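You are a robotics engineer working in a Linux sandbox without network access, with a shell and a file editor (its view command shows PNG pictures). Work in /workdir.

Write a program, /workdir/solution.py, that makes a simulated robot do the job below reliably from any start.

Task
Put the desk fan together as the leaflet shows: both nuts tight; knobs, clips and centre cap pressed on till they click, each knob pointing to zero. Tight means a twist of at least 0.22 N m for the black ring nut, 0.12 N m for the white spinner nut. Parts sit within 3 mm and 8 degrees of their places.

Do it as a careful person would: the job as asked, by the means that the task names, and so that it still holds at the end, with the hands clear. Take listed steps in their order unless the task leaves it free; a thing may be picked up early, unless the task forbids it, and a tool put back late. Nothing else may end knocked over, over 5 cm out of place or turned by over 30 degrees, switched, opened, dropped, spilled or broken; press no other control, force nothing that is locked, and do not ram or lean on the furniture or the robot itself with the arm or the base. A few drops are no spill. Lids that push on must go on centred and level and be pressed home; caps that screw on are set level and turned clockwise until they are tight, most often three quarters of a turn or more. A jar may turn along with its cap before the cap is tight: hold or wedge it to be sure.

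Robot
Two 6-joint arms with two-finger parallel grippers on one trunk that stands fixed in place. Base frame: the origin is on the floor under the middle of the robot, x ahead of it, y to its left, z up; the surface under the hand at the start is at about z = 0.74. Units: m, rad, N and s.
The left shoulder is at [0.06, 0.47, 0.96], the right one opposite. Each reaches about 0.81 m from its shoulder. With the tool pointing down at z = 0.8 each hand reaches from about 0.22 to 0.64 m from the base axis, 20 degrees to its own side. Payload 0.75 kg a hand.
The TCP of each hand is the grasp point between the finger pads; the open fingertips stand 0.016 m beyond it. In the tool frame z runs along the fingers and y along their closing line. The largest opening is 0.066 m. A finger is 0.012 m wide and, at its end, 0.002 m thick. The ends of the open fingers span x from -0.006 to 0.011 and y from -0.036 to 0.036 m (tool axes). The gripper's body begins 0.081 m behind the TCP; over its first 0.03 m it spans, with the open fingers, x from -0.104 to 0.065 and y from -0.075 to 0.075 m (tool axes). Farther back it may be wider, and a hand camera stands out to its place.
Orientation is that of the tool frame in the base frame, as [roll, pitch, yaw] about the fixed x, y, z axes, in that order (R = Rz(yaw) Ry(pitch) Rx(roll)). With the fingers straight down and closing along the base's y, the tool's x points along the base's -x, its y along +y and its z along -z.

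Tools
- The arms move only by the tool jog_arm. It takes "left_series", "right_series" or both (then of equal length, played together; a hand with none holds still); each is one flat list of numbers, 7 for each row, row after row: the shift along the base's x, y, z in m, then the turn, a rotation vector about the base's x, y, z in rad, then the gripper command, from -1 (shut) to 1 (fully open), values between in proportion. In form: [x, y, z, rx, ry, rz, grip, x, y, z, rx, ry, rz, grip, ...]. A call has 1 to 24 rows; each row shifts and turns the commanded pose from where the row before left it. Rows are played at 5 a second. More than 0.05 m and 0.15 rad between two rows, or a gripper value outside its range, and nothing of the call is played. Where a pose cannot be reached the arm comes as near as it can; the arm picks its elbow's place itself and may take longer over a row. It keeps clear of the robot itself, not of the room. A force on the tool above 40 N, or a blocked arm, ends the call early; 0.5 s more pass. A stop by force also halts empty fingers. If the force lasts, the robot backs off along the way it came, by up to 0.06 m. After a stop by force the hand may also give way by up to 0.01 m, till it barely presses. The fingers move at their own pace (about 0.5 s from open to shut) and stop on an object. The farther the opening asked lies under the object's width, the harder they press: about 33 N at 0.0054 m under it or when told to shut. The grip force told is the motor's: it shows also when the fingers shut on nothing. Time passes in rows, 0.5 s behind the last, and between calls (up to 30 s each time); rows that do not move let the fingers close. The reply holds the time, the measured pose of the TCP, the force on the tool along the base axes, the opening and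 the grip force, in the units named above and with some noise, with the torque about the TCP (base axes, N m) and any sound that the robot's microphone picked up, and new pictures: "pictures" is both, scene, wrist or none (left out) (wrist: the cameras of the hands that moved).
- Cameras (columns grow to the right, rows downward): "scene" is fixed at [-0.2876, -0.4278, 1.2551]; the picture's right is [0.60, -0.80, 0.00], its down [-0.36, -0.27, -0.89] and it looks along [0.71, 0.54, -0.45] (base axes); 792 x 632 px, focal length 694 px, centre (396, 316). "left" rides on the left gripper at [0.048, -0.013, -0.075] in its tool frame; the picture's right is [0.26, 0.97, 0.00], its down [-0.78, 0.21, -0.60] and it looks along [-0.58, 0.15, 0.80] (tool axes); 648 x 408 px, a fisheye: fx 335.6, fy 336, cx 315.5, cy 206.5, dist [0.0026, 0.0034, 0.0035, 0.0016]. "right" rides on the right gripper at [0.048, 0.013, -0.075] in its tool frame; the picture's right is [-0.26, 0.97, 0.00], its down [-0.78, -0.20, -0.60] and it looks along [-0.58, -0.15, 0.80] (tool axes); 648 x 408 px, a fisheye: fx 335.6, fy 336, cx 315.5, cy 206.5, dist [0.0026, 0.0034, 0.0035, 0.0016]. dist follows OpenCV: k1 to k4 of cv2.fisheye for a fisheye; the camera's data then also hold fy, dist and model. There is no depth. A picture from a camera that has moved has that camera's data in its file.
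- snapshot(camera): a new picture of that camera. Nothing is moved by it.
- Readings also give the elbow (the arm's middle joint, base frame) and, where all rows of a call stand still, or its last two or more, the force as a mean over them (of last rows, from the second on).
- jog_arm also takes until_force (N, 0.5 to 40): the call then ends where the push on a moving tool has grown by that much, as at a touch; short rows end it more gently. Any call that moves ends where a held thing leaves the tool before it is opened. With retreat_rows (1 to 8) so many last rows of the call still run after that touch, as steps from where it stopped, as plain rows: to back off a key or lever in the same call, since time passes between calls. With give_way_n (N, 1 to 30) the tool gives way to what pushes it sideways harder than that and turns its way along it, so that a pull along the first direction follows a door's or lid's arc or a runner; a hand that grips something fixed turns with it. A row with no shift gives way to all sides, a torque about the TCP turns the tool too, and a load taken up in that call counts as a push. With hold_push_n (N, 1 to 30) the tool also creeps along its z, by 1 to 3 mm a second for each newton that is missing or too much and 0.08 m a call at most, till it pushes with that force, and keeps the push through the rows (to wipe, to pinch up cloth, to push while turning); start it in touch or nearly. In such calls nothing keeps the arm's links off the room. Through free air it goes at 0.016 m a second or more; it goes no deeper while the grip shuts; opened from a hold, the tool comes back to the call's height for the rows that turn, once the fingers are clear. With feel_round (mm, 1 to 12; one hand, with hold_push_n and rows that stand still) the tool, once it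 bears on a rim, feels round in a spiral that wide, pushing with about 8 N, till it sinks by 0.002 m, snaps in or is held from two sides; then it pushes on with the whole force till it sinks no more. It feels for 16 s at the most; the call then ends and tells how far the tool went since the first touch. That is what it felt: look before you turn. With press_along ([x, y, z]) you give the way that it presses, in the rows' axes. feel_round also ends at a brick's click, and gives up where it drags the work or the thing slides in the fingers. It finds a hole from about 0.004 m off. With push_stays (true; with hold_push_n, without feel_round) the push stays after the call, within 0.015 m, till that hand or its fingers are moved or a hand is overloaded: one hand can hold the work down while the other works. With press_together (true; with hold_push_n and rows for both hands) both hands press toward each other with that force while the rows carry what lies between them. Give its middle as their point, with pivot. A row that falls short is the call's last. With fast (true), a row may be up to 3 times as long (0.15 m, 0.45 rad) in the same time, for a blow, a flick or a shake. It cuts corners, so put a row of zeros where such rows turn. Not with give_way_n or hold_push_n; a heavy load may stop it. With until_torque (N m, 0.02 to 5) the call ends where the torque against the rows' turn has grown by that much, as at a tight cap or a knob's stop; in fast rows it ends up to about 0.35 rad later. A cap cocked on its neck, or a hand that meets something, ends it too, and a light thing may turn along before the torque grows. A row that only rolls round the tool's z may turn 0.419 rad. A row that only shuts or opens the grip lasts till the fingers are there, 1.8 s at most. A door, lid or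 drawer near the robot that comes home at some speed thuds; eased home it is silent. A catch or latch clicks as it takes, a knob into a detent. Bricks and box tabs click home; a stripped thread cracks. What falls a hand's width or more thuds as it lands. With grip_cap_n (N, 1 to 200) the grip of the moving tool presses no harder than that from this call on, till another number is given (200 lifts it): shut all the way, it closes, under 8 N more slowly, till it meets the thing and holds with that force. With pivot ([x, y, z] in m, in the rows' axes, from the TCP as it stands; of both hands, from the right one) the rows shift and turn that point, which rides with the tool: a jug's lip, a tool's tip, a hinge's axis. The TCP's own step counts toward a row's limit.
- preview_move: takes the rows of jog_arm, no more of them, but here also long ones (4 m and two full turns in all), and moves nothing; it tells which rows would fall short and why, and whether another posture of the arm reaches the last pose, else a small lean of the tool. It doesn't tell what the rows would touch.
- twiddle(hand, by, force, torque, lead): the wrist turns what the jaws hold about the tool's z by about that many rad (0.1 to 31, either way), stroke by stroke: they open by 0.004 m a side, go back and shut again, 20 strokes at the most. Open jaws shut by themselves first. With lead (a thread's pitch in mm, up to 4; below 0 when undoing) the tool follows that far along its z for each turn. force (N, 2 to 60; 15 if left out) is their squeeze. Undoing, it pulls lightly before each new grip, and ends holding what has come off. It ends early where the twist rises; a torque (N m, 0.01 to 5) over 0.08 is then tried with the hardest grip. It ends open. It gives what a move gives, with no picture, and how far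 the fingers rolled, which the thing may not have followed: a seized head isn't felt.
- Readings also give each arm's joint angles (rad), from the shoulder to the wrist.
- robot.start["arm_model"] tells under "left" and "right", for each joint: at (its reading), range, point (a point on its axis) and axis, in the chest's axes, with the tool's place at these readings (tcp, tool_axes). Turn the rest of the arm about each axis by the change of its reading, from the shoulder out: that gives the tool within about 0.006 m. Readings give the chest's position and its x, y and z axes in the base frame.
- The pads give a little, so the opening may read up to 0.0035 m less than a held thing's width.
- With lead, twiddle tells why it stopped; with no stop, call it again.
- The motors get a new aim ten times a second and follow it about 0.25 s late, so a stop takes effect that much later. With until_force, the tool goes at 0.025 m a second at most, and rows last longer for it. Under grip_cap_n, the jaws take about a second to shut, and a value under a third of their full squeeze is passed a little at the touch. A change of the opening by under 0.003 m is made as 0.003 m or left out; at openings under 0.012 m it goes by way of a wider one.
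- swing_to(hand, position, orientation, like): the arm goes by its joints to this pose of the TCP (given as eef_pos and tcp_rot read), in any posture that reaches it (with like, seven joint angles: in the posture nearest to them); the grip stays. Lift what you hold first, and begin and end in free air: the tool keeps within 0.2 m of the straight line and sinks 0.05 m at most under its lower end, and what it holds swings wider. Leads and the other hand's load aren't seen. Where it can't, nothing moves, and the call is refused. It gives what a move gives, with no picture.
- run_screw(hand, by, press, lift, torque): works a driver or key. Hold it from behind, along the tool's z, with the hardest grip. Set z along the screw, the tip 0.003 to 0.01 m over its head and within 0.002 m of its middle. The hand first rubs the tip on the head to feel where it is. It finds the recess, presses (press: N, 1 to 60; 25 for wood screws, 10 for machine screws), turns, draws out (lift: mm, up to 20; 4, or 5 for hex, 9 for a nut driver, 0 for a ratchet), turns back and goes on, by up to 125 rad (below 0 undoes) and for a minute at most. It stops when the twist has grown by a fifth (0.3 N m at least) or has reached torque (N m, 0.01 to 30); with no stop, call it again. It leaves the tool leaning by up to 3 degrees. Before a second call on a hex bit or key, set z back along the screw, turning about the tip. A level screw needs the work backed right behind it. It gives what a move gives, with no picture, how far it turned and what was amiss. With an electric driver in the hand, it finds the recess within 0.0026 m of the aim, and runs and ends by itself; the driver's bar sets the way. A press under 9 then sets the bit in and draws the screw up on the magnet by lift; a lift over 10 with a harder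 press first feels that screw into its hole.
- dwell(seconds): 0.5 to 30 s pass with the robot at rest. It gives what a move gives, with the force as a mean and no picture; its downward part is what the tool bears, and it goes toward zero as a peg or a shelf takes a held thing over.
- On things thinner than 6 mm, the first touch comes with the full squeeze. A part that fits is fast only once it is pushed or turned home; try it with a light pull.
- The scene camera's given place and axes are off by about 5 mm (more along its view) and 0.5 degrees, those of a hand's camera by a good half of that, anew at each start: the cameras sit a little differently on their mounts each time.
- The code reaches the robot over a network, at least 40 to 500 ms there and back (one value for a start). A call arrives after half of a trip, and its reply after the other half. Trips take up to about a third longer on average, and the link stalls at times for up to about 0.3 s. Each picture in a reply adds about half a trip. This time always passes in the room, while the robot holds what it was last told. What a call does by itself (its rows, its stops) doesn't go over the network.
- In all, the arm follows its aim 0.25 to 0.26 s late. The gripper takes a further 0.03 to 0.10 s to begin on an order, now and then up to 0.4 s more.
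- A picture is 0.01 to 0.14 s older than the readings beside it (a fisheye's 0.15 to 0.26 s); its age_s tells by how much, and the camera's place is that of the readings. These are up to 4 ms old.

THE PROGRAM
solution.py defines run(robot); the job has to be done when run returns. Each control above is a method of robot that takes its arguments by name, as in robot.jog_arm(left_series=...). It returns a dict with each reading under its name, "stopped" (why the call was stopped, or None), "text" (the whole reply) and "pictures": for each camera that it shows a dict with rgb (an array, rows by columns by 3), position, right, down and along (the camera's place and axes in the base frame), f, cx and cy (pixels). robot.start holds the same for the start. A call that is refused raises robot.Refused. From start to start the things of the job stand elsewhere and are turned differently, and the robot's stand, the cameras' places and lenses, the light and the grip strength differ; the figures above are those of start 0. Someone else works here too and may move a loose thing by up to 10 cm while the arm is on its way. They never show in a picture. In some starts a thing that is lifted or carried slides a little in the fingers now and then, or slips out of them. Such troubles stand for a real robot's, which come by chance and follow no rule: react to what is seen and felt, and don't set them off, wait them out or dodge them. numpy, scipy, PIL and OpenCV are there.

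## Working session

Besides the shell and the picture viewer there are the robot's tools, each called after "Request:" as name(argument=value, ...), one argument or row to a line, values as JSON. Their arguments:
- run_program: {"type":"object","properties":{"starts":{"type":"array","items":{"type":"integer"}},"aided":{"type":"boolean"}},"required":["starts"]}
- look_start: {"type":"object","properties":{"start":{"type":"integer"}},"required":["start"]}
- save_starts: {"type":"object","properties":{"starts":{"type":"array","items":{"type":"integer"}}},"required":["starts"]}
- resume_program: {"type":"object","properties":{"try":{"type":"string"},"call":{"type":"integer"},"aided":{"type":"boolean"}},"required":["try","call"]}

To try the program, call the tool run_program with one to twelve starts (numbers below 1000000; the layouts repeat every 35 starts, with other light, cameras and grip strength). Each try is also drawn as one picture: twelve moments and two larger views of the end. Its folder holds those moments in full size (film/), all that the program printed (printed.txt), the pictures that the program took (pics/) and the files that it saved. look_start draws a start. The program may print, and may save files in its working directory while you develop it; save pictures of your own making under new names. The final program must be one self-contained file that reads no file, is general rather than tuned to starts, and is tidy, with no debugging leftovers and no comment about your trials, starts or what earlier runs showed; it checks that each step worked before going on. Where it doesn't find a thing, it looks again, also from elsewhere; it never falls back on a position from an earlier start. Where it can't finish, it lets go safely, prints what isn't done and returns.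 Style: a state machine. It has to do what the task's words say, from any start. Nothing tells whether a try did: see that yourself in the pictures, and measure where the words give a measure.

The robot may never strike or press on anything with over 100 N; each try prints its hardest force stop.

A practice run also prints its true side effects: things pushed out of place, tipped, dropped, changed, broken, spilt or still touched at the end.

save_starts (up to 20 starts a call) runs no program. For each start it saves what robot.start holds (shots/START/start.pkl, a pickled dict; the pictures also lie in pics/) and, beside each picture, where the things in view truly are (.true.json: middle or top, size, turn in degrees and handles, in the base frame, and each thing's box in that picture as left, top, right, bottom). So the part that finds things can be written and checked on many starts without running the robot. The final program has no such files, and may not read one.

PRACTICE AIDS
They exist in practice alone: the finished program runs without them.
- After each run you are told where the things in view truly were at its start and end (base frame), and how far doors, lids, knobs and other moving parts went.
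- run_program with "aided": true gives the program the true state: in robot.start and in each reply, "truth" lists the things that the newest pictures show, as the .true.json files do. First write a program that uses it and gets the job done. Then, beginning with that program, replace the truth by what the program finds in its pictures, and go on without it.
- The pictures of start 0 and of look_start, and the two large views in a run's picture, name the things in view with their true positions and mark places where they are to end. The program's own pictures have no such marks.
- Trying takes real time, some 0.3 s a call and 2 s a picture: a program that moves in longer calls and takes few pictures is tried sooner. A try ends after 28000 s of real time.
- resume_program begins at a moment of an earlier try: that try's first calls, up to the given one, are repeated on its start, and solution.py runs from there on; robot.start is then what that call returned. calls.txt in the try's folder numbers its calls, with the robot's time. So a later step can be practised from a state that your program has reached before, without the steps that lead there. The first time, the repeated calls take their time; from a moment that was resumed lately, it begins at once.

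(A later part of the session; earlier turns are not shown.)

View /workdir/view/c.jpg

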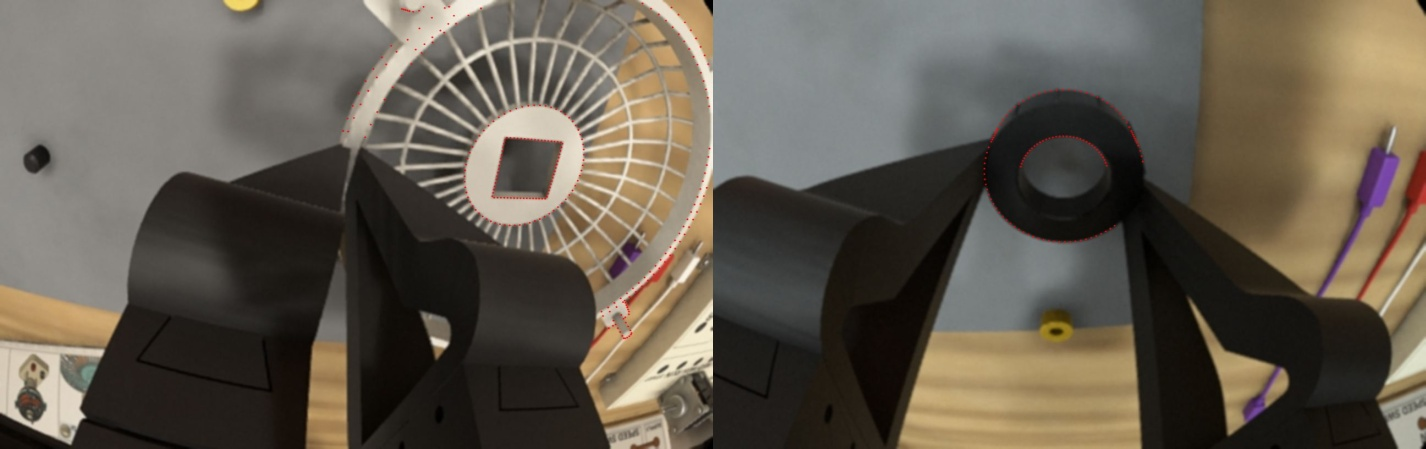

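```bash
cd /workdir; wc -l src/*; cat src/j_job.py
```

```text
      0 src/__pycache__
    101 src/a_geometry.py
    191 src/b_shapes.py
    182 src/c_view.py
     58 src/d_fingers.py
    148 src/e_parts.py
    295 src/f_arm.py
    310 src/g_finding.py
    509 src/h_room.py
      7 src/header.txt
    235 src/i_skills.py
    397 src/j_job.py
   2433 total
from i_skills import *  # BUILD-DROP

# ----------------------------------------------------------------------------------------------
# The job as a state machine.  Each state does one step, checks it, and returns the next state.
# ----------------------------------------------------------------------------------------------

CLICKING, HIDING = (*KNOBS, CLIP, CAP), (*GUARDS, PROPELLER, CAP)
LIGHT_GRIP = {RING_NUT: 8, SPINNER_NUT: 6}
TIGHT = {RING_NUT: 0.34, SPINNER_NUT: 0.22}  # N m as read, which takes in the wrist's own friction
AIMS = np.array([(0, 0, 0)] * 3 + [(1.1, 0, 0), (-1.1, 0, 0), (0, 0, 0), (0, 0.9, 0), (0, -0.9, 0), (0, 0, 0)]) * MM
SCREWING_TIPS = 5 * MM  # how high the fingertips stand above a nut's underside
MOST_SETBACKS, MOST_PLANS, MOST_STROKES = 8, 24, 24


class Job(Worker):
    def __init__(self, robot):
        super().__init__(robot)
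        self.offered, self.snug = False, 0
        self.unsure = None  # the plan of a part that may be on the fan
        self.advance()

    def run(self, state):
        while state:
            self.enter(state)  # DEBUG
            try:
                state = state()
            except Setback as setback:
                print(f"Setback in step '{state.__name__}': {setback}")
                self.setbacks += 1
                self.shunned += [self.plan] if self.plan else []
                self.lost |= isinstance(setback, Lost) or self.setbacks % 3 == 0
                state = None if state == self.give_up else self.recover if self.setbacks <= MOST_SETBACKS else self.give_up
        missing = ORDER[len(self.fan.parts):] if self.room else ORDER
        print("Not done: " + ", ".join(kind.name for kind in missing) if missing else "The fan is put together.")

    def advance(self):
        """Start the counts of attempts afresh, since the job has got on."""
        self.setbacks = self.plans = 0
        self.rejected, self.shunned = [], []

    def begin(self):
        """Take both arms out of each other's way."""
        self.use(self.arms[1])
        return self.survey

    def survey(self):
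        """Look the table over, and find the fan and the parts that are still loose."""
        last_seen = self.plan.thing.middle if self.plan and self.setbacks > 1 else None
        views = self.sweep((0, 25, -25)[self.setbacks % 3])
        if self.room and self.fan.has(WHITE_GUARD):
            closer = self.circle(apply(self.fan.pose, 60 * MM * UP), 0.27, 4)
            self.seek_fan(closer[::-1])
            views, things = views + closer, []
        else:
            self.calibrate(views)
            things = self.room.things
        if last_seen is not None:
            views += self.circle(np.r_[last_seen[:2], BOARD_Z], 0.22, 3)
        wanted = [kind for kind in ORDER[len(self.fan.parts):] if all(thing.kind is not kind for thing in things)]
        doubted = [thing for thing in self.rejected if sum(thing.covers(other.middle) for other in self.rejected) > 1]
        found = find_things(views, wanted, self.room.board, things + self.fan.pieces + doubted)
        self.room = Room(self.arms, self.room.board, self.fan, things + found)
        self.surveyed()  # DEBUG
        if self.unsure and sum(thing.kind is self.fan.due for thing in things + found) < ORDER[len(self.fan.parts):].count(self.fan.due):
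            return self.revisit
        if len(found) < len(wanted) and self.setbacks < 2:
            raise Lost("not all parts are in sight")
        self.lost = False
        return self.choose

    def revisit(self):
        """A part that was let go on the fan and is not on the table may be in its place after all."""
        plan = self.plan = self.unsure
        self.use(plan.arm)
        self.arm.opening, self.offered, self.lost = self.kind.release, True, False
        self.room.things.append(plan.thing)
        self.travel(raised(self.fan.pose @ plan.seat @ inverse(plan.goal) @ plan.end, 15 * MM))
        return self.inspect

    def choose(self):
        """Decide what to move next, with which arm and where to."""
        if len(self.fan.parts) == len(ORDER):
            return self.finish
        self.plans += 1
        if self.plans > MOST_PLANS:
            return self.give_up
        self.fan.pose, self.offered = levelled(self.fan.pose), False
        self.room.shunned = self.shunned
        plan, self.room.near = self.room.next_plan(), None
        if plan is None:
            raise Lost(f"there is no way to get the {self.fan.due.name} to its place")
        self.use(plan.arm)
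        self.plan, self.arm.opening = plan, plan.thing.kind.opening
        self.planned()  # DEBUG
        return self.rehearse if plan.mounts and self.kind in HIDING else self.approach

    def rehearse(self):
        """The part will hide the fan, so look at the fan first from where the hand will be."""
        seat = SEATS[self.kind]
        view = self.look_from(raised(self.plan.end, seat.mouth - seat.end + 6 * MM))
        self.need_fan(view)
        if self.kind is TEAL_GUARD:
            self.fan.pose = self.find_turn(view, self.fan.pose).pose
        return self.approach

    def approach(self):
        """Look at the part from some way off and from just above it."""
        plan, arm, hover = self.plan, self.arm, self.kind.hover
        posture = arm.joints_for(raised(plan.grasp, hover))
        vantages = sorted(self.room.vantages(arm, plan.thing.middle, 0.2), key=lambda tool: norm(arm.joints_for(tool) - posture))
        if not vantages or self.recognise(self.look_from(vantages[0]), 20 * MM):
            if self.recognise(self.look_from(raised(plan.grasp, hover)), 8 * MM if vantages else 20 * MM):
                return self.take
        self.room.near = plan
        return self.choose

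    def take(self, grasp=None):
        """Close the fingers on the part, lift it, and see how it sits in the hand."""
        arm, grasp, kind = self.arm, self.plan.grasp if grasp is None else grasp, self.kind
        arm.settle(raised(grasp, (20 if kind is STAND else 12) * MM), height=3 * MM)
        arm.move(grasp, rest=1, pace=0.012)
        arm.settle(grasp, tolerance=1 * MM)
        if norm(difference(arm.tool, grasp)[:3]) > 6 * MM:
            raise Setback(f"the hand does not get down to the {kind.name}")
        held, self.plan.thing.views = inverse(arm.tool) @ self.plan.thing.pose, []
        arm.grip(0, rest=3, grip_cap_n=200)
        self.note("shut", held[:3, 3] / MM)  # DEBUG
        if not self.grips:
            raise Setback(f"the fingers have missed the {kind.name}")
        if kind is STAND:
            return self.shove
        self.held, self.unsure = as_held(kind, held), None if kind is self.fan.due else self.unsure
        self.need_held(self.rise(30 * MM), 2 * MM, 0.03)
        return self.carry

    def shove(self):
        """Slide or turn the stand on the board, taking some of its weight."""
        arm, stand = self.arm, self.plan.thing
        held = inverse(levelled(stand.pose)) @ arm.tool
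        for where in self.plan.goal:
            arm.move(raised(where @ held, 4 * MM), free=False, pace=0.005, rest=1)
            self.fan.pose = stand.pose = levelled(arm.tool @ inverse(held))
        for _ in range(3):
            arm.drag(self.plan.goal[-1] @ inverse(stand.pose) @ arm.tool)
            self.fan.pose = stand.pose = levelled(arm.tool @ inverse(held))
        arm.relax()
        self.open(STAND.opening)
        self.recognise(self.rise(STAND.hover), 20 * MM)
        if self.room.stand_legs():
            return self.choose
        self.advance()
        return self.survey

    def carry(self):
        """Settle where the part can go, the way it sits in the hand."""
        thing, room = self.plan.thing, self.room
        thing.pose = self.arm.tool @ self.held
        if self.plan.mounts:
            plan = None if self.lost else room.mounting(thing, self.arm, self.plan.seat) or room.mounting(thing, self.arm)
            plan = plan or room.ferrying(thing, holder=self.arm)
            if plan is None:
                self.plan.seat, self.plan.end = None, self.plan.grasp
            else:
                plan.grasp, self.plan = self.plan.grasp, plan
        return self.offer if self.plan.mounts else self.put_down

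    def put_down(self):
        """Set the part on the board, and see how it has come to lie."""
        arm, thing, end, board = self.arm, self.plan.thing, self.plan.end, self.room.board
        self.travel(raised(end, 30 * MM), rest=1)
        skin = apply(end @ self.held, self.kind.skin)
        clear = min((skin[:, 2] - board.ground(skin)).min(), tip_heights(end, [self.kind.width], board)[0])
        arm.settle(raised(end, 5 * MM - clear), tolerance=2 * MM, height=2 * MM)
        arm.move(raised(arm.tool, -8 * MM), free=False, pace=0.004, rest=1)
        arm.relax()
        thing.pose = arm.tool @ self.held
        self.open(self.kind.release)
        self.unsure = None if self.kind is self.fan.due else self.unsure
        self.recognise(self.rise(self.kind.hover), 20 * MM)
        return self.survey if self.lost else self.choose

    def offer(self):
        """Bring the part over its seat, and down to the mouth of the fit."""
        seat = SEATS[self.kind]
        self.clicks, self.strokes, self.snug = self.link.clicks, 0, 0
        self.find_both(self.look_from(self.at_height(seat.top + 12 * MM) @ inverse(self.held)))
        self.offered, self.unsure = True, self.plan
        if seat.top > seat.mouth:
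            self.arm.settle(self.at_height(seat.top + 6 * MM), self.held, 1 * MM, 3 * MM)
        return self.insert

    def insert(self):
        """Line the part up by sight and try it in its fit; if it stays on the mouth, try again."""
        arm, seat = self.arm, SEATS[self.kind]
        depth, lever = min(5 * MM, seat.mouth - seat.rest), 0.12 if self.kind in GUARDS else 0.02
        for attempt, aside in enumerate(AIMS):
            arm.settle(self.at_height(seat.mouth + 7 * MM), self.held, 1.5 * MM, 2.5 * MM, lever)
            self.find_both(arm.look())
            shift = pose(rot_z(heading(arm.tool[:3, 0])) @ aside)
            arm.settle(shift @ self.at_height(seat.mouth + 5.5 * MM), self.held, 0.6 * MM, 2.5 * MM, lever)
            self.note("aimed", difference(arm.tool @ self.held, self.at_height(seat.mouth)) / MM, look=True)  # DEBUG
            short = self.lower(shift @ self.at_height(seat.mouth - depth - 1 * MM))
            self.note("probed", round(short / MM, 1), look=True)  # DEBUG
            if short > depth / 2 + 1 * MM and attempt % 3 == 2 and self.kind in KNOBS:
                arm.feel(self.held)
                self.note("felt", look=True)  # DEBUG
            self.find_both(arm.look(), shaded=True)
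            miss = self.off_seat(arm.tool @ self.held)
            if norm(miss[:2]) < 3 * MM and miss[2] < seat.mouth - seat.end - depth / 2:
                return self.seat
            self.find_both(arm.view(arm.move(raised(arm.tool, 12 * MM), free=False, pace=0.005, rest=2, look=True)))
        raise Setback(f"the {self.kind.name} does not go on")

    def seat(self):
        """Let the part down as far as it goes by itself."""
        seat = SEATS[self.kind]
        for _ in range(3):
            if self.height_of(self.arm.tool @ self.held) < seat.rest + 1 * MM:
                break
            self.lower(self.at_height(seat.rest - 1.5 * MM))
        self.note("seated", round((self.height_of(self.arm.tool @ self.held) - seat.rest) / MM, 1), look=True)  # DEBUG
        if self.kind not in CLICKING + NUTS:
            return self.let_go
        if self.height_of(self.arm.tool @ self.held) > seat.rest + 2.2 * MM:
            raise Setback(f"the {self.kind.name} does not go down")
        return self.press if self.kind in CLICKING else self.catch_thread

    @property
    def fast(self):
        """Whether the part has clicked on, or has shown often enough that it is tight."""
        if self.kind in CLICKING:
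            return self.link.clicks > self.clicks
        return self.snug >= (2 if self.height < SEATS[self.kind].end + 1.7 * MM else 4)

    def push(self, frame, forces):
        """Push down ever harder until there is a click."""
        for force in forces:
            if not self.fast:
                self.arm.bear(frame, force)
                self.note("bear", force)  # DEBUG

    def press(self):
        """Press the held part on, and let go under a light push, since a pull would take it off again."""
        self.push(self.held, (4, 8, 12, 16, 20))
        self.arm.bear(self.held, 3, rest=0)
        self.open(self.kind.release)
        return self.inspect

    def tap(self):
        """Press the part on with the shut fingertips, which can push harder than the grip holds."""
        arm = self.arm
        tip = placed(TIP_X + np.clip(-60 * arm.tool[2, 0], -4.8, 4.8), 0, TIP_Z)
        top = pose(apply(self.plan.thing.pose, UP * self.kind.height), arm.tool[:3, :3])
        arm.grip(0)
        arm.settle(raised(top, 4 * MM), tip, 0.7 * MM, 1.5 * MM)
        arm.move(raised(arm.tool, -6 * MM), free=False, pace=0.004, rest=1)
        self.push(tip, (8, 14, 20, 25, 30))
        arm.relax()
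        arm.move(raised(arm.tool, 10 * MM), pace=0.01)
        if not self.fast:
            raise Setback(f"the {self.kind.name} does not click")
        return self.let_go

    def catch_thread(self):
        """Give the nut its first turn."""
        arm = self.arm
        arm.grip(0, grip_cap_n=8)
        arm.bear(self.held, 2)
        arm.roll(LAST_TWIST - arm.joints[5], until_torque=0.08)
        self.height = SEATS[self.kind].rest
        self.note("first stroke", look=True)  # DEBUG
        return self.regrip

    def regrip(self):
        """Let go of the nut, turn the wrist back, and centre the fingers on the nut again."""
        arm, seat = self.arm, SEATS[self.kind]
        self.strokes += 1
        if self.strokes > MOST_STROKES:
            raise Setback(f"the {self.kind.name} does not get tight")
        arm.relax()
        self.open(self.kind.release + 2 * MM)
        view = arm.view(arm.roll(FIRST_TWIST - arm.joints[5], rest=2, look=True))
        fit = self.find_on_fan(view, [self.height], (0.4 * MM, 0.4 * MM, 1 * MM), 0.003)
        if fit.support < SHOWS:
            return self.inspect
        self.height = np.clip(self.height_of(fit.pose), seat.end, seat.mouth)
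        axis, tool = self.fan.pose[:3, 2], arm.tool[:3, :3]
        grasp = pose(self.at_height(self.height + SCREWING_TIPS + TIP_Z * MM)[:3, 3], turn_between(tool[:, 2], -axis) @ tool)
        if norm(difference(grasp, arm.tool)[:2]) > 4 * MM:
            arm.move(raised(arm.tool, max(0.0, grasp[2, 3] + 14 * MM - arm.tool[2, 3])))
            arm.settle(raised(grasp, 14 * MM), tolerance=1 * MM, height=3 * MM)
        arm.settle(grasp, tolerance=0.6 * MM)
        return self.screw

    @property
    def tips_on_nut(self):
        """How high the fingertips stand above the nut's underside."""
        return self.height_of(self.arm.tool @ placed(0, 0, TIP_Z)) - self.height

    def screw(self):
        """Turn the nut by one stroke of the wrist: with a light grip that lets it run true until its
        thread has caught, and from then on slowly and with the stand held down."""
        arm = self.arm
        caught = self.snug or self.height < SEATS[self.kind].rest - 0.7 * MM
        if self.tips_on_nut > self.kind.height - 2 * MM:
            return self.regrip
        arm.grip(0, grip_cap_n=200 if caught else LIGHT_GRIP[self.kind])
        self.note("closed", round(self.tips_on_nut / MM, 1))  # DEBUG
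        if not self.grips or self.tips_on_nut < 2 * MM:
            return self.regrip
        if self.snug:
            return self.tighten
        arm.bear(np.eye(4), 6 if caught else 1.5, rest=0)
        stopped = arm.roll(LAST_TWIST - arm.joints[5], 0.1 if caught else 0.4, until_torque=0.08)["stopped"]
        self.note("stroke", self.strokes, round(self.height / MM, 1), round(arm.joints[5], 2))  # DEBUG
        return self.tighten if stopped and "torque" in stopped else self.regrip

    def tighten(self):
        """Grip hard, hold the stand down, and turn by small steps until the twist is enough.  The nut
        counts as tight once it takes that twist again at once, after a fresh grip."""
        arm, goal, twist = self.arm, TIGHT[self.kind], 0.0
        arm.grip(0, grip_cap_n=200)
        arm.bear(np.eye(4), 9, rest=1)
        start = arm.joints[5]
        while twist < goal and arm.aim[5] < min(start + 0.8, JOINT_RANGE[1, 5]):
            arm.roll(np.clip((goal + 0.08 - twist) / 7, 0.015, 0.04))
            twist = -arm.reading("torque") @ arm.read_pose()[:3, 2]
            self.note("twist", round(twist, 3), round(arm.joints[5], 3))  # DEBUG
        self.snug = 0 if twist < goal else self.snug + 1 if arm.joints[5] < start + 0.5 else 1
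        return self.let_go if self.fast else self.regrip

    def let_go(self):
        self.arm.relax()
        self.open(self.kind.release)
        return self.inspect

    def inspect(self):
        """See that the part sits in its place."""
        kind, seat, thing = self.kind, SEATS[self.kind], self.plan.thing
        heights = [seat.end, seat.rest] + [seat.mouth] * (kind not in CLICKING)
        fit = self.find_on_fan(self.rise(30 * MM), heights, (1 * MM, 1 * MM, 2 * MM), 0.04)
        thing.pose, self.height = fit.pose, self.height_of(fit.pose)
        miss = self.off_seat(fit.pose)
        upright = fit.support > SHOWS and norm(miss[:2]) < 2.5 * MM and norm(miss[3:5]) < 6 * DEG
        home = upright and miss[2] < 2.5 * MM and (kind is not TEAL_GUARD or abs(miss[5]) < 4 * DEG)
        if self.fast and kind in CLICKING or home and (self.fast or kind not in CLICKING + NUTS):
            self.room.things.remove(thing)
            self.fan.parts.append(Thing(kind, self.plan.seat))
            self.plan, self.unsure, self.offered = None, None, False
            self.advance()
            return self.choose
        if upright and kind in CLICKING + NUTS and self.height < (seat.mouth + seat.rest) / 2 + 1 * MM:
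            return self.tap if kind in CLICKING else self.regrip
        if fit.support > 0.55 and (kind not in NUTS or self.height > seat.rest + 2 * MM) and self.setbacks % 2 == 0:
            return self.retake
        raise Lost(f"the {kind.name} is not in its place")

    def retake(self):
        """Take up a part that lies askew on the fan, with the grasp that it was brought with."""
        plan = self.plan
        self.setbacks += 1
        self.open(self.kind.opening)
        return self.take(plan.thing.pose @ inverse(plan.goal) @ plan.end)

    def recover(self):
        """Get the hand clear; then go on with what it holds, or else look afresh."""
        arm = self.arm
        arm.relax()
        if self.held is not None and self.grips:
            arm.grip(0, grip_cap_n=200)
            above = SEATS[self.kind].top + 12 * MM - self.height_of(arm.tool @ self.held) if self.offered else 0
            self.lost |= not self.find_held(self.rise(max(above, 15 * MM)), 2 * MM, 0.03)
            self.offered = False
            return self.carry
        self.open(min(max(arm.opening, arm.gap + 10 * MM), FULL_GAP))
        if self.offered and not self.lost:
            return self.inspect
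        if arm.tool[2, 3] < 0.96:
            self.rise(30 * MM)
        return self.survey if self.lost else self.choose

    def give_up(self):
        """Set down what is held and withdraw."""
        if self.held is not None and self.grips and not self.offered:
            self.plan.end = self.plan.grasp
            self.put_down()
        self.arm.relax()
        self.open(min(max(self.arm.opening, self.arm.gap + 10 * MM), FULL_GAP))
        return self.finish()

    def finish(self):
        self.park()


def run(robot):
    job = Job(robot)
    job.run(job.begin)wc: src/__pycache__: Is a directory
```

```bash
cd /workdir; cat src/h_room.py
```

```text
from g_finding import *  # BUILD-DROP

# ----------------------------------------------------------------------------------------------
# The fan as it grows, and the choice of grasps and ways that keep clear of everything.
# ----------------------------------------------------------------------------------------------

ORDER = (SPEED_KNOB, TIMER_KNOB, WHITE_GUARD, RING_NUT, SPACER, PROPELLER, SPINNER_NUT, TEAL_GUARD,
         CLIP, CLIP, CLIP, CLIP, CAP)


class Seat:
    """Where a part goes.  Heights of its underside above the stand's, in millimetres: at the top of
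    what it must pass, at the mouth of its fit, where it rests unforced, and where it ends."""

    def __init__(self, top, mouth, rest, end, places=((0, 0),)):
        self.top, self.mouth, self.rest, self.end = np.array([top, mouth, rest, end]) * MM
        self.places = [placed(x, y, end) for x, y in places]


SEATS = {
    SPEED_KNOB: Seat(30.5, 30.5, 22.5, 21.5, [(-KNOB_X, KNOB_Y)]),
    TIMER_KNOB: Seat(30.5, 30.5, 22.5, 21.5, [(KNOB_X, KNOB_Y)]),
    WHITE_GUARD: Seat(144, 93.1, 87.8, 87.8),
    RING_NUT: Seat(144, 106.4, 98.7, 93.5),
    SPACER: Seat(144, 144, 105.5, 105.5),
    PROPELLER: Seat(144, 144, 114, 114),
    SPINNER_NUT: Seat(144, 144, 141.5, 134.5),
    TEAL_GUARD: Seat(149, 136.8, 124.3, 124.3),
    CLIP: Seat(136.8, 136.8, 130.5, 129, [TAB_RADIUS * along(angle * DEG)[:2] for angle in TAB_ANGLES]),
    CAP: Seat(167.8, 167.8, 159.5, 157.5),
}
BLADE_DISC = Solid(62, (4, 16), shows="")
PINS = Body(WHITE_GUARD.body.solids[3::2])
NECK_AND_SHAFT = Body(STAND.body.solids[4:6])


class Fan:
    """The stand and the parts on it, whose poses are given in the stand's frame."""

    def __init__(self, where, parts=()):
        self.pose, self.parts = where, list(parts)

    @property
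    def due(self):
        return ORDER[len(self.parts)]

    def has(self, kind):
        return any(part.kind is kind for part in self.parts)

    def free_seats(self, kind):
        return [seat for seat in SEATS[kind].places
                if all(norm(seat[:3, 3] - part.pose[:3, 3]) > 3 * MM for part in self.parts if part.kind is kind)]

    def at_turn_of(self, kind):
        """The fan as it will be when this kind of part is put on."""
        fan = Fan(self.pose, self.parts)
        for earlier in ORDER[len(self.parts):ORDER.index(kind)]:
            fan.parts.append(Thing(earlier, fan.free_seats(earlier)[0]))
        return fan

    @property
    def body(self):
        """What shows of it from above."""
        shown = {part.kind: part.kind.body for part in self.parts}
        shown[PROPELLER] = Body([PROPELLER.body.solids[0], BLADE_DISC])
        body, hidden = STAND.body, ()
        if self.has(WHITE_GUARD):
            body, hidden = NECK_AND_SHAFT, KNOBS
        if self.has(TEAL_GUARD):
            body, hidden, shown[WHITE_GUARD] = Body([]), (*KNOBS, *NUTS, SPACER, PROPELLER), PINS
        return sum((shown[part.kind].moved(part.pose) for part in self.parts if part.kind not in hidden), body)

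    @property
    def pieces(self):
        """The stand and the large parts on it, in the base frame."""
        return [Thing(STAND, self.pose)] + [Thing(part.kind, self.pose @ part.pose) for part in self.parts if not part.kind.small]

    @property
    def skin(self):
        skins = [apply(part.pose, BLADE_DISC.skin(8 * MM)) if part.kind is PROPELLER else part.skin for part in self.parts]
        return apply(self.pose, np.concatenate([STAND.skin, *skins]))

    def goals(self, kind):
        """The poses in which the part may be put on."""
        step = kind.period if kind in KNOBS + GUARDS else 10
        return np.array([self.pose @ seat @ round_about(yaw) for seat in self.free_seats(kind) for yaw in range(0, 360, step)])


def corners(*spans):
    return np.stack(np.meshgrid(*spans), -1).reshape(-1, 3) * MM


FINGERS = [Hull(finger_points(hull, 1, 0) * MM) for hull in FINGER_HULLS]
HAND_CORNERS = corners((-104, 65), (-75, 75), (-81, -135))
HAND_EDGES = np.r_[corners((-104, 65), (-75, 75), (-81, -111)), corners((-6, 11), (-8, 8), TIP_Z)]
TIP_SIDES = np.sign(HAND_EDGES) * (HAND_EDGES[:, 2:] > 0) * [0, 1, 0]
HAND_POINTS = np.r_[corners(np.linspace(-104, 65, 9), np.linspace(-75, 75, 7), (-81, -108, -135)),
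                    corners((-25, 0, 25), np.linspace(-45, 45, 5), (0, -30, -55))]
HAND = [Hull(HAND_CORNERS), Hull(corners((-50, 50), (-50, 50), (-135, -250)))]
TRUNK = np.array([0.195, 0.835])  # the x of its front and the z of its top
FIRST_TWIST, LAST_TWIST = -2.6, 2.5
LEANS = np.array([0, 10, 20, 30, 40, 48, -10, -20, -30]) * DEG
VANTAGES = ((0, -1.5, 0), (0, -0.9, 0.1), (0, -0.5, 0.45), (0, 0, 0.2), (0.06, 0, 0.55), (0, 0.5, 0.45), (0, 0.9, 0.1), (0, 1.5, 0))
FOOT = STAND.body.solids[0].skin(6 * MM)


def clearance(tool, gap, points):
    """The room that the hand has among these points, over the board and before the robot's trunk,
    beyond what its big parts need."""
    local = apply(inverse(tool), points)
    beside = local.copy()
    beside[:, 1] = np.abs(local[:, 1]) - gap / 2
    edges = apply(tool, HAND_EDGES + TIP_SIDES * gap / 2)
    return min(FINGERS[0].distance(beside), FINGERS[1].distance(beside) - 2 * MM,
               *(hull.distance(local) - 5 * MM for hull in HAND), apply(tool, HAND_CORNERS)[:, 2].min() - BOARD_Z - 10 * MM,
               (edges[:, ::2] - TRUNK).max(1).min())


def crowding(room, least):
    """The cost of having so little room."""
    return math.inf if room < least else max(0.0, 1 - (room - least) / (5 * MM)) ** 2


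def strain(arm, tools):
    """The cost of the arm's postures for these poses of the tool."""
    joints = arm.joints_for(tools)
    slack = arm.slack(joints)
    cost = 2 * np.maximum(0.3 - slack, 0) + 0.1 * joints[..., 3] ** 2 + 0.01 * joints[..., 5] ** 2
    return np.where(slack > 0.02, cost, np.inf)


def as_held(kind, held):
    """A part's pose in the tool's frame once the pads have centred it and set it square."""
    if kind is WHITE_GUARD:
        return held
    axis = held[:3, 2]
    rotation = turn_between(axis, unit(axis * [1, 0, 1])) @ held[:3, :3]
    return pose(apply(held, UP * kind.hold_z) * [1, 0, 1] - rotation[:, 2] * kind.hold_z, rotation)


def tip_heights(tools, gaps, board):
    """How high the lowest corner of the fingertips stands over the ground at these openings."""
    tips = corners((TIP_X - 4.8, TIP_X + 4.8), np.outer([-1, 1], gaps).ravel() / 2 / MM, TIP_Z)
    ends = tips @ np.swapaxes(tools[..., :3, :3], -1, -2) + tools[..., None, :3, 3]
    return (ends[..., 2] - board.ground(ends)).min(-1), ends[..., 2].min(-1)


def grasps(thing, board, leans):
    """Poses of the tool that pinch the part with the closing line level, and their costs."""
    kind, axis, tipped = thing.kind, thing.pose[:3, 2], tilt_of(thing.pose) > 50 * DEG
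    centre = thing.middle if tipped else apply(thing.pose, UP * kind.hold_z)
    if kind is WHITE_GUARD:  # its rim has sixteen flats
        rims = [(thing.pose @ round_about(yaw), 0.4 * (22 < yaw % 90 < 68)) for yaw in np.arange(0.5, 16) * 22.5]
        spots = [(apply(rim, (73.5 * MM, 0, kind.hold_z)), heading(rim[:3, 1] * sense), cost) for rim, cost in rims for sense in (1, -1)]
    elif kind is TEAL_GUARD:  # its tabs are in view while they lie along the tool's axes
        spots = [(centre, yaw_of(thing.pose) + (TAB_ANGLES[0] + yaw) * DEG, 1 - math.cos(4 * yaw * DEG)) for yaw in range(0, 360, 10)]
    else:
        spots = [(centre, (0 if thing.upright else heading(axis)) + yaw * DEG, 0.0) for yaw in range(0, 360, 10)]
    pad = pose((0 if kind in NUTS else -TIP_X * MM, 0, kind.hold_z - kind.tips_z - TIP_Z * MM))
    centres, yaws, costs = (np.repeat(column, len(leans), 0) for column in zip(*spots))
    leans = np.tile(leans, len(spots))
    tools = np.tile(np.eye(4), (len(leans), 1, 1))
    tools[:, :3, :3], tools[:, :3, 3] = hand_turn(yaws, leans), centres
    tools = tools @ pad
    heights, lowest = tip_heights(tools, [kind.width, kind.opening + 4 * MM], board)
    lifts = np.maximum(1.5 * MM - heights, 0)
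    tools[:, 2, 3] += lifts
    skews = np.abs(tools[:, :3, 1] @ axis)
    usable = (skews < (0.1 if tipped else 0.35)) & (lowest + lifts < thing.skin[:, 2].max() - 2.5 * MM)
    return tools[usable], (costs + np.maximum(0.8 * leans, -1.3 * leans) + 2 * skews + lifts / (8 * MM))[usable]


def looking_at(arm, point, distance, yaw, lean):
    """The pose of the tool at which the hand's camera has the point in clear view."""
    rotation = hand_turn(yaw, lean)
    return pose(point - rotation @ (unit((-0.35, 0.14 * arm.side, 0.92)) * distance + arm.mount[:3, 3]), rotation)


class Plan:
    """Which arm takes a part with which pose of the tool, and where part and tool end: down on the
    board, or on the fan.  In that case the seat is the goal in the stand's frame."""

    def __init__(self, thing, arm, grasp, goal, end, cost):
        self.thing, self.arm, self.grasp, self.goal, self.end = thing, arm, grasp, goal, end
        self.cost, self.onward, self.seat = cost, math.inf, None

    @property
    def mounts(self):
        return self.seat is not None


def trouble(things):
    """The cost of moving these parts aside."""
    return sum(1 if thing.kind.small else 4 for thing in things)


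def cheapest(plans):
    return min(filter(None, plans), key=lambda plan: plan.cost, default=None)


class Room:
    """What is known of the table: the board, the fan and the loose parts."""

    def __init__(self, arms, board, fan, things):
        self.arms, self.board, self.fan, self.things = arms, board, fan, things
        self.near, self.shunned = None, []
        front = max([BOARD_HALF[0] + 0.035] + [board.local(thing.middle)[0] + 0.03 for thing in things])
        across, up = np.meshgrid(np.arange(-0.36, 0.37, 0.012), np.arange(0.0, 0.27, 0.012))
        self.leaflet = apply(board.pose, np.stack([front + 0.5 * up, across, up + TABLE_Z - BOARD_Z], -1).reshape(-1, 3))

    def obstacles(self, without=None, near=None):
        skins = [thing.skin for thing in self.things if thing is not without]
        if without is None or without.kind is not STAND:
            skins.append(self.fan.skin)
        points = np.concatenate([self.leaflet, *skins])
        return points if near is None else points[norm(points[:, :2] - near[:2], axis=1) < 0.28]

    def blockers(self, thing):
        """The large things that may hide some of this one."""
        return [(other.kind.cover, other.pose) for other in self.things + self.fan.pieces
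                if not other.kind.small and other.kind is not thing.kind and norm(other.middle - thing.middle) < 0.2]

    def without(self, *things):
        room = copy.copy(self)
        room.things = [thing for thing in self.things if thing not in things]
        return room

    def at_turn_of(self, kind, stand):
        """The room as it will be when such a part is put on, with the stand at that pose."""
        room = self.without(*(thing for thing in self.things if ORDER.index(thing.kind) < ORDER.index(kind)))
        room.fan, room.near = self.fan.at_turn_of(kind), None
        room.fan.pose = stand
        return room

    def pick_cost(self, thing, tool, around):
        kind, own = thing.kind, thing.skin
        cost = crowding(min(clearance(raised(tool, h), kind.opening, around) for h in (0, kind.hover)), 2.5 * MM)
        if kind is PROPELLER:
            blades = own[norm(kind.skin[:, :2], axis=1) > 16 * MM]
            return cost + 0.5 * crowding(min(clearance(tool, gap, blades) for gap in (kind.width, kind.opening)), 0.5 * MM)
        return cost + (math.inf if clearance(tool, kind.opening, own) < 0.5 * MM else 0)

    def reach_costs(self, arm, thing, tools):
        """The costs of the arm's postures at these grasps, of departing from the plan in hand, and of
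        doing again what has gone wrong."""
        def like(plan, within):
            return (arm is plan.arm) & (norm(tools - plan.grasp, axis=(1, 2)) < within)

        costs = strain(arm, tools) + strain(arm, raised(tools, thing.kind.hover))
        costs += sum(0.5 * like(plan, 0.5) for plan in self.shunned if plan.thing.kind is thing.kind)
        return costs + 0.4 * ~like(self.near, 0.15) if self.near else costs

    def picks(self, thing):
        """The poses of the tool with which an arm could take the part."""
        tools, around = grasps(thing, self.board, LEANS)[0], self.obstacles(thing, thing.middle)
        reached = np.min([self.reach_costs(arm, thing, tools) for arm in self.arms], 0) < math.inf
        return (tool for tool in tools[reached] if self.pick_cost(thing, tool, around) < math.inf)

    def can_pick(self, thing):
        return next(self.picks(thing), None) is not None

    def goal_costs(self, arm, kind, ends, goals, mounts):
        """The costs of these poses of the tool at the goals, as far as posture and sight go."""
        seat = SEATS[kind]
        rise = seat.top - seat.end + 12 * MM if mounts else 30 * MM
        costs = strain(arm, ends) + strain(arm, raised(ends, rise))
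        if not mounts:
            sunk = np.maximum(-tip_heights(ends, [kind.release], self.board)[0], 0)
            return costs + np.where(sunk < 3 * MM, sunk / (3 * MM), np.inf), rise
        joints = arm.joints_for(ends)
        costs += np.where(joints[..., 2] > 0.6, 6 * np.maximum(0.9 - joints[..., 2], 0), np.inf)
        if kind in NUTS:
            costs += np.abs(joints[..., 5] - FIRST_TWIST)
        elif kind in (*KNOBS, CLIP):
            inward = self.fan.pose[:2, 3] - goals[:, :2, 3]
            facing = -(ends[..., :2, 0] * inward).sum(-1) / norm(inward, axis=-1) / norm(ends[..., :2, 0], axis=-1)
            costs += 0.3 * (1 - facing) + np.where(facing > -0.3, 0, 0.8 if kind is CLIP else np.inf)
        return costs, rise

    def best_plan(self, thing, goals, mounts, holder=None, places=None):
        """The cheapest way to take the part to one of the goals.  The holder is an arm that has it already.
        `places` keeps the costs of crowding at the goals for further searches in the same room."""
        kind, best = thing.kind, None
        around, there = self.obstacles(thing, thing.middle), self.obstacles(thing, goals[0, :3, 3])
        leans = LEANS[:1] if mounts and kind in NUTS else LEANS
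        tools, own_costs = (holder.tool[None], np.zeros(1)) if holder else grasps(thing, self.board, leans)
        if not len(tools):
            return None
        helds = [inverse(tool) @ thing.pose for tool in tools]
        ends = goals[None] @ np.array([inverse(held if holder else as_held(kind, held)) for held in helds])[:, None]
        picks, places = {}, {} if places is None else places
        for arm in [holder] if holder else self.arms:
            at_goals, rise = self.goal_costs(arm, kind, ends, goals, mounts)
            costs = (own_costs + (0 if holder else self.reach_costs(arm, thing, tools)))[:, None] + at_goals
            for i, j in zip(*np.unravel_index(np.argsort(costs, axis=None), costs.shape)):
                if costs[i, j] >= (best.cost if best else math.inf):
                    break
                key = np.round(ends[i, j] * 1000).astype(int).tobytes()
                if key not in places and picks.get(i, 0) < math.inf:
                    room = min(clearance(raised(ends[i, j], h), kind.release, there) for h in (0, rise / 2, rise))
                    places[key] = crowding(room, (-1 if holder else 1) * MM if mounts else 4 * MM)
                if i not in picks and places[key] < math.inf:
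                    picks[i] = 0 if holder else self.pick_cost(thing, tools[i], around)
                cost = costs[i, j] + picks.get(i, 0) + places.get(key, 0)
                if cost < (best.cost if best else math.inf):
                    best = Plan(thing, arm, tools[i], goals[j], ends[i, j], cost)
        return best

    def mounting(self, thing, holder=None, seat=None, places=None):
        """A plan that takes the part straight onto the fan, to this seat or to any that is free.
        A nut has to sit on the wrist's axis."""
        if holder and thing.kind in NUTS:
            held = inverse(holder.tool) @ thing.pose
            fit = norm(held[:2, 3]) < 3 * MM and angle_between(held[:3, 2], -UP) < 7 * DEG
        else:
            fit = holder or tilt_of(thing.pose) < (5 if thing.kind in NUTS else 15) * DEG
        goals = self.fan.goals(thing.kind) if seat is None else (self.fan.pose @ seat)[None]
        plan = self.best_plan(thing, goals, True, holder, places) if fit else None
        if plan:
            plan.seat = inverse(self.fan.pose) @ plan.goal
        return plan

    def free_spots(self, thing, way, spare):
        """Places on or just before the board with room for the part and the hand, the handiest first.
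        They lie off the stand's way and the spare points."""
        radius = thing.kind.radius
        spots = MAP[::12, ::12].reshape(-1, 2)
        steady = thing.kind.small and tilt_of(thing.pose) < 50 * DEG
        before = steady & (np.abs(self.board.local(spots)[:, 0] + BOARD_HALF[0] + radius + 24 * MM) < 12 * MM)
        spots = spots[before | (self.board.inset(spots) > min(radius, 30 * MM) + 18 * MM)]
        spots = spots[norm(spots - way[-1][:2, 3], axis=1) > 0.125 + radius]
        taken = np.concatenate([self.obstacles(thing)[::3], *(apply(where, FOOT[::3]) for where in way), *spare])[:, :2]
        room = np.array([norm(taken - spot, axis=1).min() for spot in spots]) - radius
        reach = np.min([norm(spots - arm.shoulder[:2], axis=1) for arm in self.arms], 0)
        costs = norm(spots - thing.middle[:2], axis=1) + np.abs(reach - 0.45) + 5 * np.maximum(0.07 - room, 0)
        return [spots[k] for k in np.argsort(costs + (self.board.inset(spots) < 0)) if room[k] > 20 * MM]

    def ferrying(self, thing, spare=(), holder=None):
        """A plan that sets the part down where it can be taken onto the fan, or else between the arms.
        One that is tipped is turned as far toward upright as the wrist allows, and topples the rest."""
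        if not holder and not self.can_pick(thing):
            return None
        kind, tilt = thing.kind, tilt_of(thing.pose)
        way = [self.fan.pose] + [where for leg in self.stand_legs() for where in leg]
        later = self.at_turn_of(kind, way[-1]).without(thing)
        nearest = min((arm.shoulder - thing.middle for arm in self.arms), key=norm)
        aligned = rot_z(-heading(thing.pose[:3, 2] if tilt < 150 * DEG else nearest)) @ thing.pose[:3, :3]
        spots, yaws, places = self.free_spots(thing, way, spare), range(0, 360, 30), {}
        if not spots and not kind.small and not holder:
            return self.making_room(thing, way, spare)

        def plan_to(spot, rotation, yaws):
            goals = np.array([lying(kind, spot, rot_z(yaw * DEG) @ rotation, self.board.ground(spot)) for yaw in yaws])
            return self.best_plan(thing, goals, False, holder)

        for swing in dict.fromkeys(np.clip((tilt, tilt - 25 * DEG, 0), 0, 65 * DEG)):
            rotation, plans = rot_y(-swing) @ aligned, []
            upright = yaw_of(rotation) if kind.period else 0.0
            for spot in spots[:120:3] + spots[120::2]:
                plan = plan_to(spot, rotation, yaws)
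                if plan is None:
                    continue
                costs = {yaw: then.cost for yaw in (yaws if kind in KNOBS else [0])
                         if (then := later.mounting(Thing(kind, level_at(*spot, yaw * DEG + upright)), places=places))}
                handy = [yaw for yaw in costs if costs[yaw] < min(costs.values()) + 0.4]
                if handy and (onward := plan_to(spot, rotation, handy) if kind in KNOBS else plan):
                    plan, onward.onward = onward, min(costs.values())
                if plan.onward < 2.2:
                    return plan
                plans.append(plan)
                if kind in KNOBS and len(plans) > 8:
                    break
            plans = [plan for plan in plans if holder or not thing.upright or norm(plan.goal[:2, 3] - thing.middle[:2]) > 30 * MM]
            if plans:
                return min(plans, key=lambda plan: plan.cost + min(2 * plan.onward, 20)
                           + 10 * max(norm(plan.goal[:3, 3] - arm.shoulder) for arm in self.arms))
        return None

    def making_room(self, thing, way, spare):
        """A plan that takes a small part off a place where this large one could then lie."""
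        small = [other for other in self.things if other.kind.small]
        options = [(spot, [other for other in small if norm(other.skin[:, :2] - spot, axis=1).min() < thing.kind.radius + 22 * MM])
                   for spot in self.without(*small).free_spots(thing, way, spare)]
        spot, crowd = min(options, key=lambda option: len(option[1]), default=(None, []))
        return next(filter(None, (self.ferrying(other, (*spare, thing.kind.skin + [*spot, 0])) for other in crowd)), None)

    def freeing(self, thing):
        """A plan that takes away a neighbour which keeps the hand from this part."""
        if self.can_pick(thing):
            return None
        others = [other for other in self.things if other is not thing and norm(other.middle - thing.middle) < 0.3]
        options = [(tool, [other for other in others if self.pick_cost(thing, tool, other.skin) == math.inf])
                   for tool in self.without(*others).picks(thing)]
        options.sort(key=lambda option: trouble(option[1]))
        for tool, hindering in options[:6]:
            hand = apply(tool, HAND_POINTS)
            spare = hand[hand[:, 2] < BOARD_Z + 55 * MM], thing.skin
            if plan := next(filter(None, (self.ferrying(other, spare) for other in hindering)), None):
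                return plan
        return None

    def stand_legs(self):
        """How the stand is slid and then turned to where both arms can work on it, with its knobs
        toward the robot: for each leg, the poses along it."""
        def reach(spot):
            return min(norm(spot - arm.shoulder[:2]) for arm in self.arms)

        def facing(spot):
            def farthest_clip(turned):
                return max(reach(apply(level_at(*spot, turned), seat[:3, 3])[:2]) for seat in SEATS[CLIP].places)

            best = min(np.arange(-110, -69, 5) * DEG, key=farthest_clip)
            good = abs(wrap(yaw + 90 * DEG)) < 30 * DEG and farthest_clip(yaw) < max(farthest_clip(best) + 9 * MM, 0.555)
            return yaw if good else best

        if self.fan.has(WHITE_GUARD):
            return []
        here, yaw = self.fan.pose[:2, 3], yaw_of(self.fan.pose)
        x = 0.355 + np.clip(0.07 - self.board.inset((0.355, 0)), 0, 0.055)
        if -0.022 < here[0] - x < 0.012 and abs(here[1]) < 0.045 and reach(here) < 0.572:
            routes = [[here]]
        else:
            spots = sorted(((x, y) for y in (0, -0.015, 0.015, -0.035, 0.035)), key=lambda spot: reach(spot) > 0.562)[:3]
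            routes = [[*corner, spot] for spot in spots if reach(spot) < 0.568
                      for corner in ([], [(spot[0], here[1])], [(here[0], spot[1])])]
        ways = []
        for route in routes:
            stops = [level_at(*spot, yaw) for spot in (here, *route)] + [level_at(*route[-1], facing(route[-1]))]
            steps = [norm(difference(b, a) / [1, 1, 1, 10, 10, 10]) for a, b in zip(stops, stops[1:])]
            ways.append([straight(a, b, math.ceil(step / 0.022)) for a, b, step in zip(stops, stops[1:], steps) if step > 8 * MM])
        return min(ways, key=lambda legs: trouble(self.in_the_way(legs)) + 0.8 * len(legs))

    def in_the_way(self, legs):
        """The parts that the stand's foot would meet along these legs."""
        def meets(thing, where):
            return (np.abs(apply(inverse(where), thing.skin)[:, :2] / MM - (0, -22)) < (72, 82)).all(1).any()

        return [thing for thing in self.things if any(meets(thing, where) for leg in legs for where in leg)]

    def shoving(self, leg):
        """A plan that moves the stand along the leg, held by its motor."""
        stand, plans = Thing(STAND, level_at(*self.fan.pose[:2, 3], yaw_of(self.fan.pose))), []
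        around = self.obstacles(stand)
        tools, own_costs = grasps(stand, self.board, LEANS[:6])
        paths = np.array([stand.pose, *leg])[None] @ inverse(stand.pose) @ tools[:, None]
        for arm in self.arms:
            jumps = np.abs(np.diff(arm.joints_for(paths), axis=1)).max((1, 2))
            costs = (own_costs + self.reach_costs(arm, stand, tools) + strain(arm, paths).max(1)
                     + strain(arm, raised(paths[:, -1], STAND.hover)) + np.where(jumps < 0.8, 0, np.inf))
            for i in np.argsort(costs)[:min(40, np.isfinite(costs).sum())]:
                cost = costs[i] + self.pick_cost(stand, tools[i], around)
                plans.append(Plan(stand, arm, tools[i], leg, paths[i, -1], cost))
        return cheapest(plan for plan in plans if plan.cost < math.inf)

    def shut_in(self, thing, stand):
        """Whether the fan, with its stand at that pose, would overhang the part or keep the hand from it."""
        later = thing.kind.small and thing.kind not in KNOBS
        near = norm(thing.middle[:2] - stand[:2, 3]) < (0.112 if thing.upright else 0.15) + thing.kind.radius
        return later and near or not self.at_turn_of(thing.kind, stand).can_pick(thing)

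    def next_plan(self):
        """What to move next: a part out of the way, the stand to its place, or the next part onto the fan."""
        legs, kind = self.stand_legs(), self.fan.due
        for thing in self.in_the_way(legs):
            if plan := self.ferrying(thing) or self.freeing(thing):
                return plan
        for thing in self.things if legs or kind is WHITE_GUARD else ():
            if self.shut_in(thing, legs[-1][-1] if legs else self.fan.pose) and (plan := self.ferrying(thing)):
                return plan
        if legs:
            return self.shoving(legs[0])
        things = [thing for thing in self.things if thing.kind is kind]
        direct = cheapest(map(self.mounting, things))
        if direct and direct.cost < 2.5:
            return direct
        ferry = cheapest(map(self.ferrying, [direct.thing] if direct else things))
        if direct:
            return ferry if ferry and ferry.onward < direct.cost - 1 else direct
        return ferry or next(filter(None, map(self.freeing, things)), None)

    def vantages(self, arm, point, distance):
        """Poses of the tool in free air from which the arm sees the point."""
        points, ahead = self.obstacles(), heading(point - arm.shoulder)
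        tools = [looking_at(arm, point, distance + farther, ahead + aside, lean) for farther, aside, lean in VANTAGES]
        return [tool for tool in tools if arm.slack(arm.joints_for(tool)) > 0 and clearance(tool, FULL_GAP, points) > 14 * MM]

    def route(self, arm, target, load, held, wary):
        """Joint angles that take the tool to the target at the lowest height that is clear, or warily high."""
        def aloft(tool, height):
            tool = raised(tool, max(0.0, height - tool[2, 3]))
            for _ in range(60):
                if arm.joints_for(tool)[2] > JOINT_RANGE[0, 2]:
                    break
                tool = pose(3 * MM * unit((arm.shoulder - tool[:3, 3]) * [1, 1, 0])) @ tool
            return tool

        def clear(tool):
            carried = load and (load.kind.hull.distance(apply(inverse(tool @ held), points)) < 15 * MM
                                or apply(tool @ held, load.kind.skin)[:, 2].min() < BOARD_Z + 15 * MM)
            return not carried and tool[2, 3] > BOARD_Z + 35 * MM and clearance(tool, max(arm.opening, arm.gap), points) > 12 * MM

        here, points = arm.tool, self.obstacles(load)
        for height in (1.0,) if wary else (0.0, 0.83, 0.87, 0.91, 0.95, 0.98, 1.01):
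            first, last = aloft(here, height), aloft(target, height)
            start, end = arm.joints_for(first), arm.joints_for(last)
            count = 2 + int(norm(first[:3, 3] - last[:3, 3]) / 0.015 + np.abs(end - start).max() / 0.15)
            if all(map(clear, arm.tool_at(np.linspace(start, end, count)))):
                break
        return arm.line(here, first) + [start, end, end] + arm.line(last, target)
```

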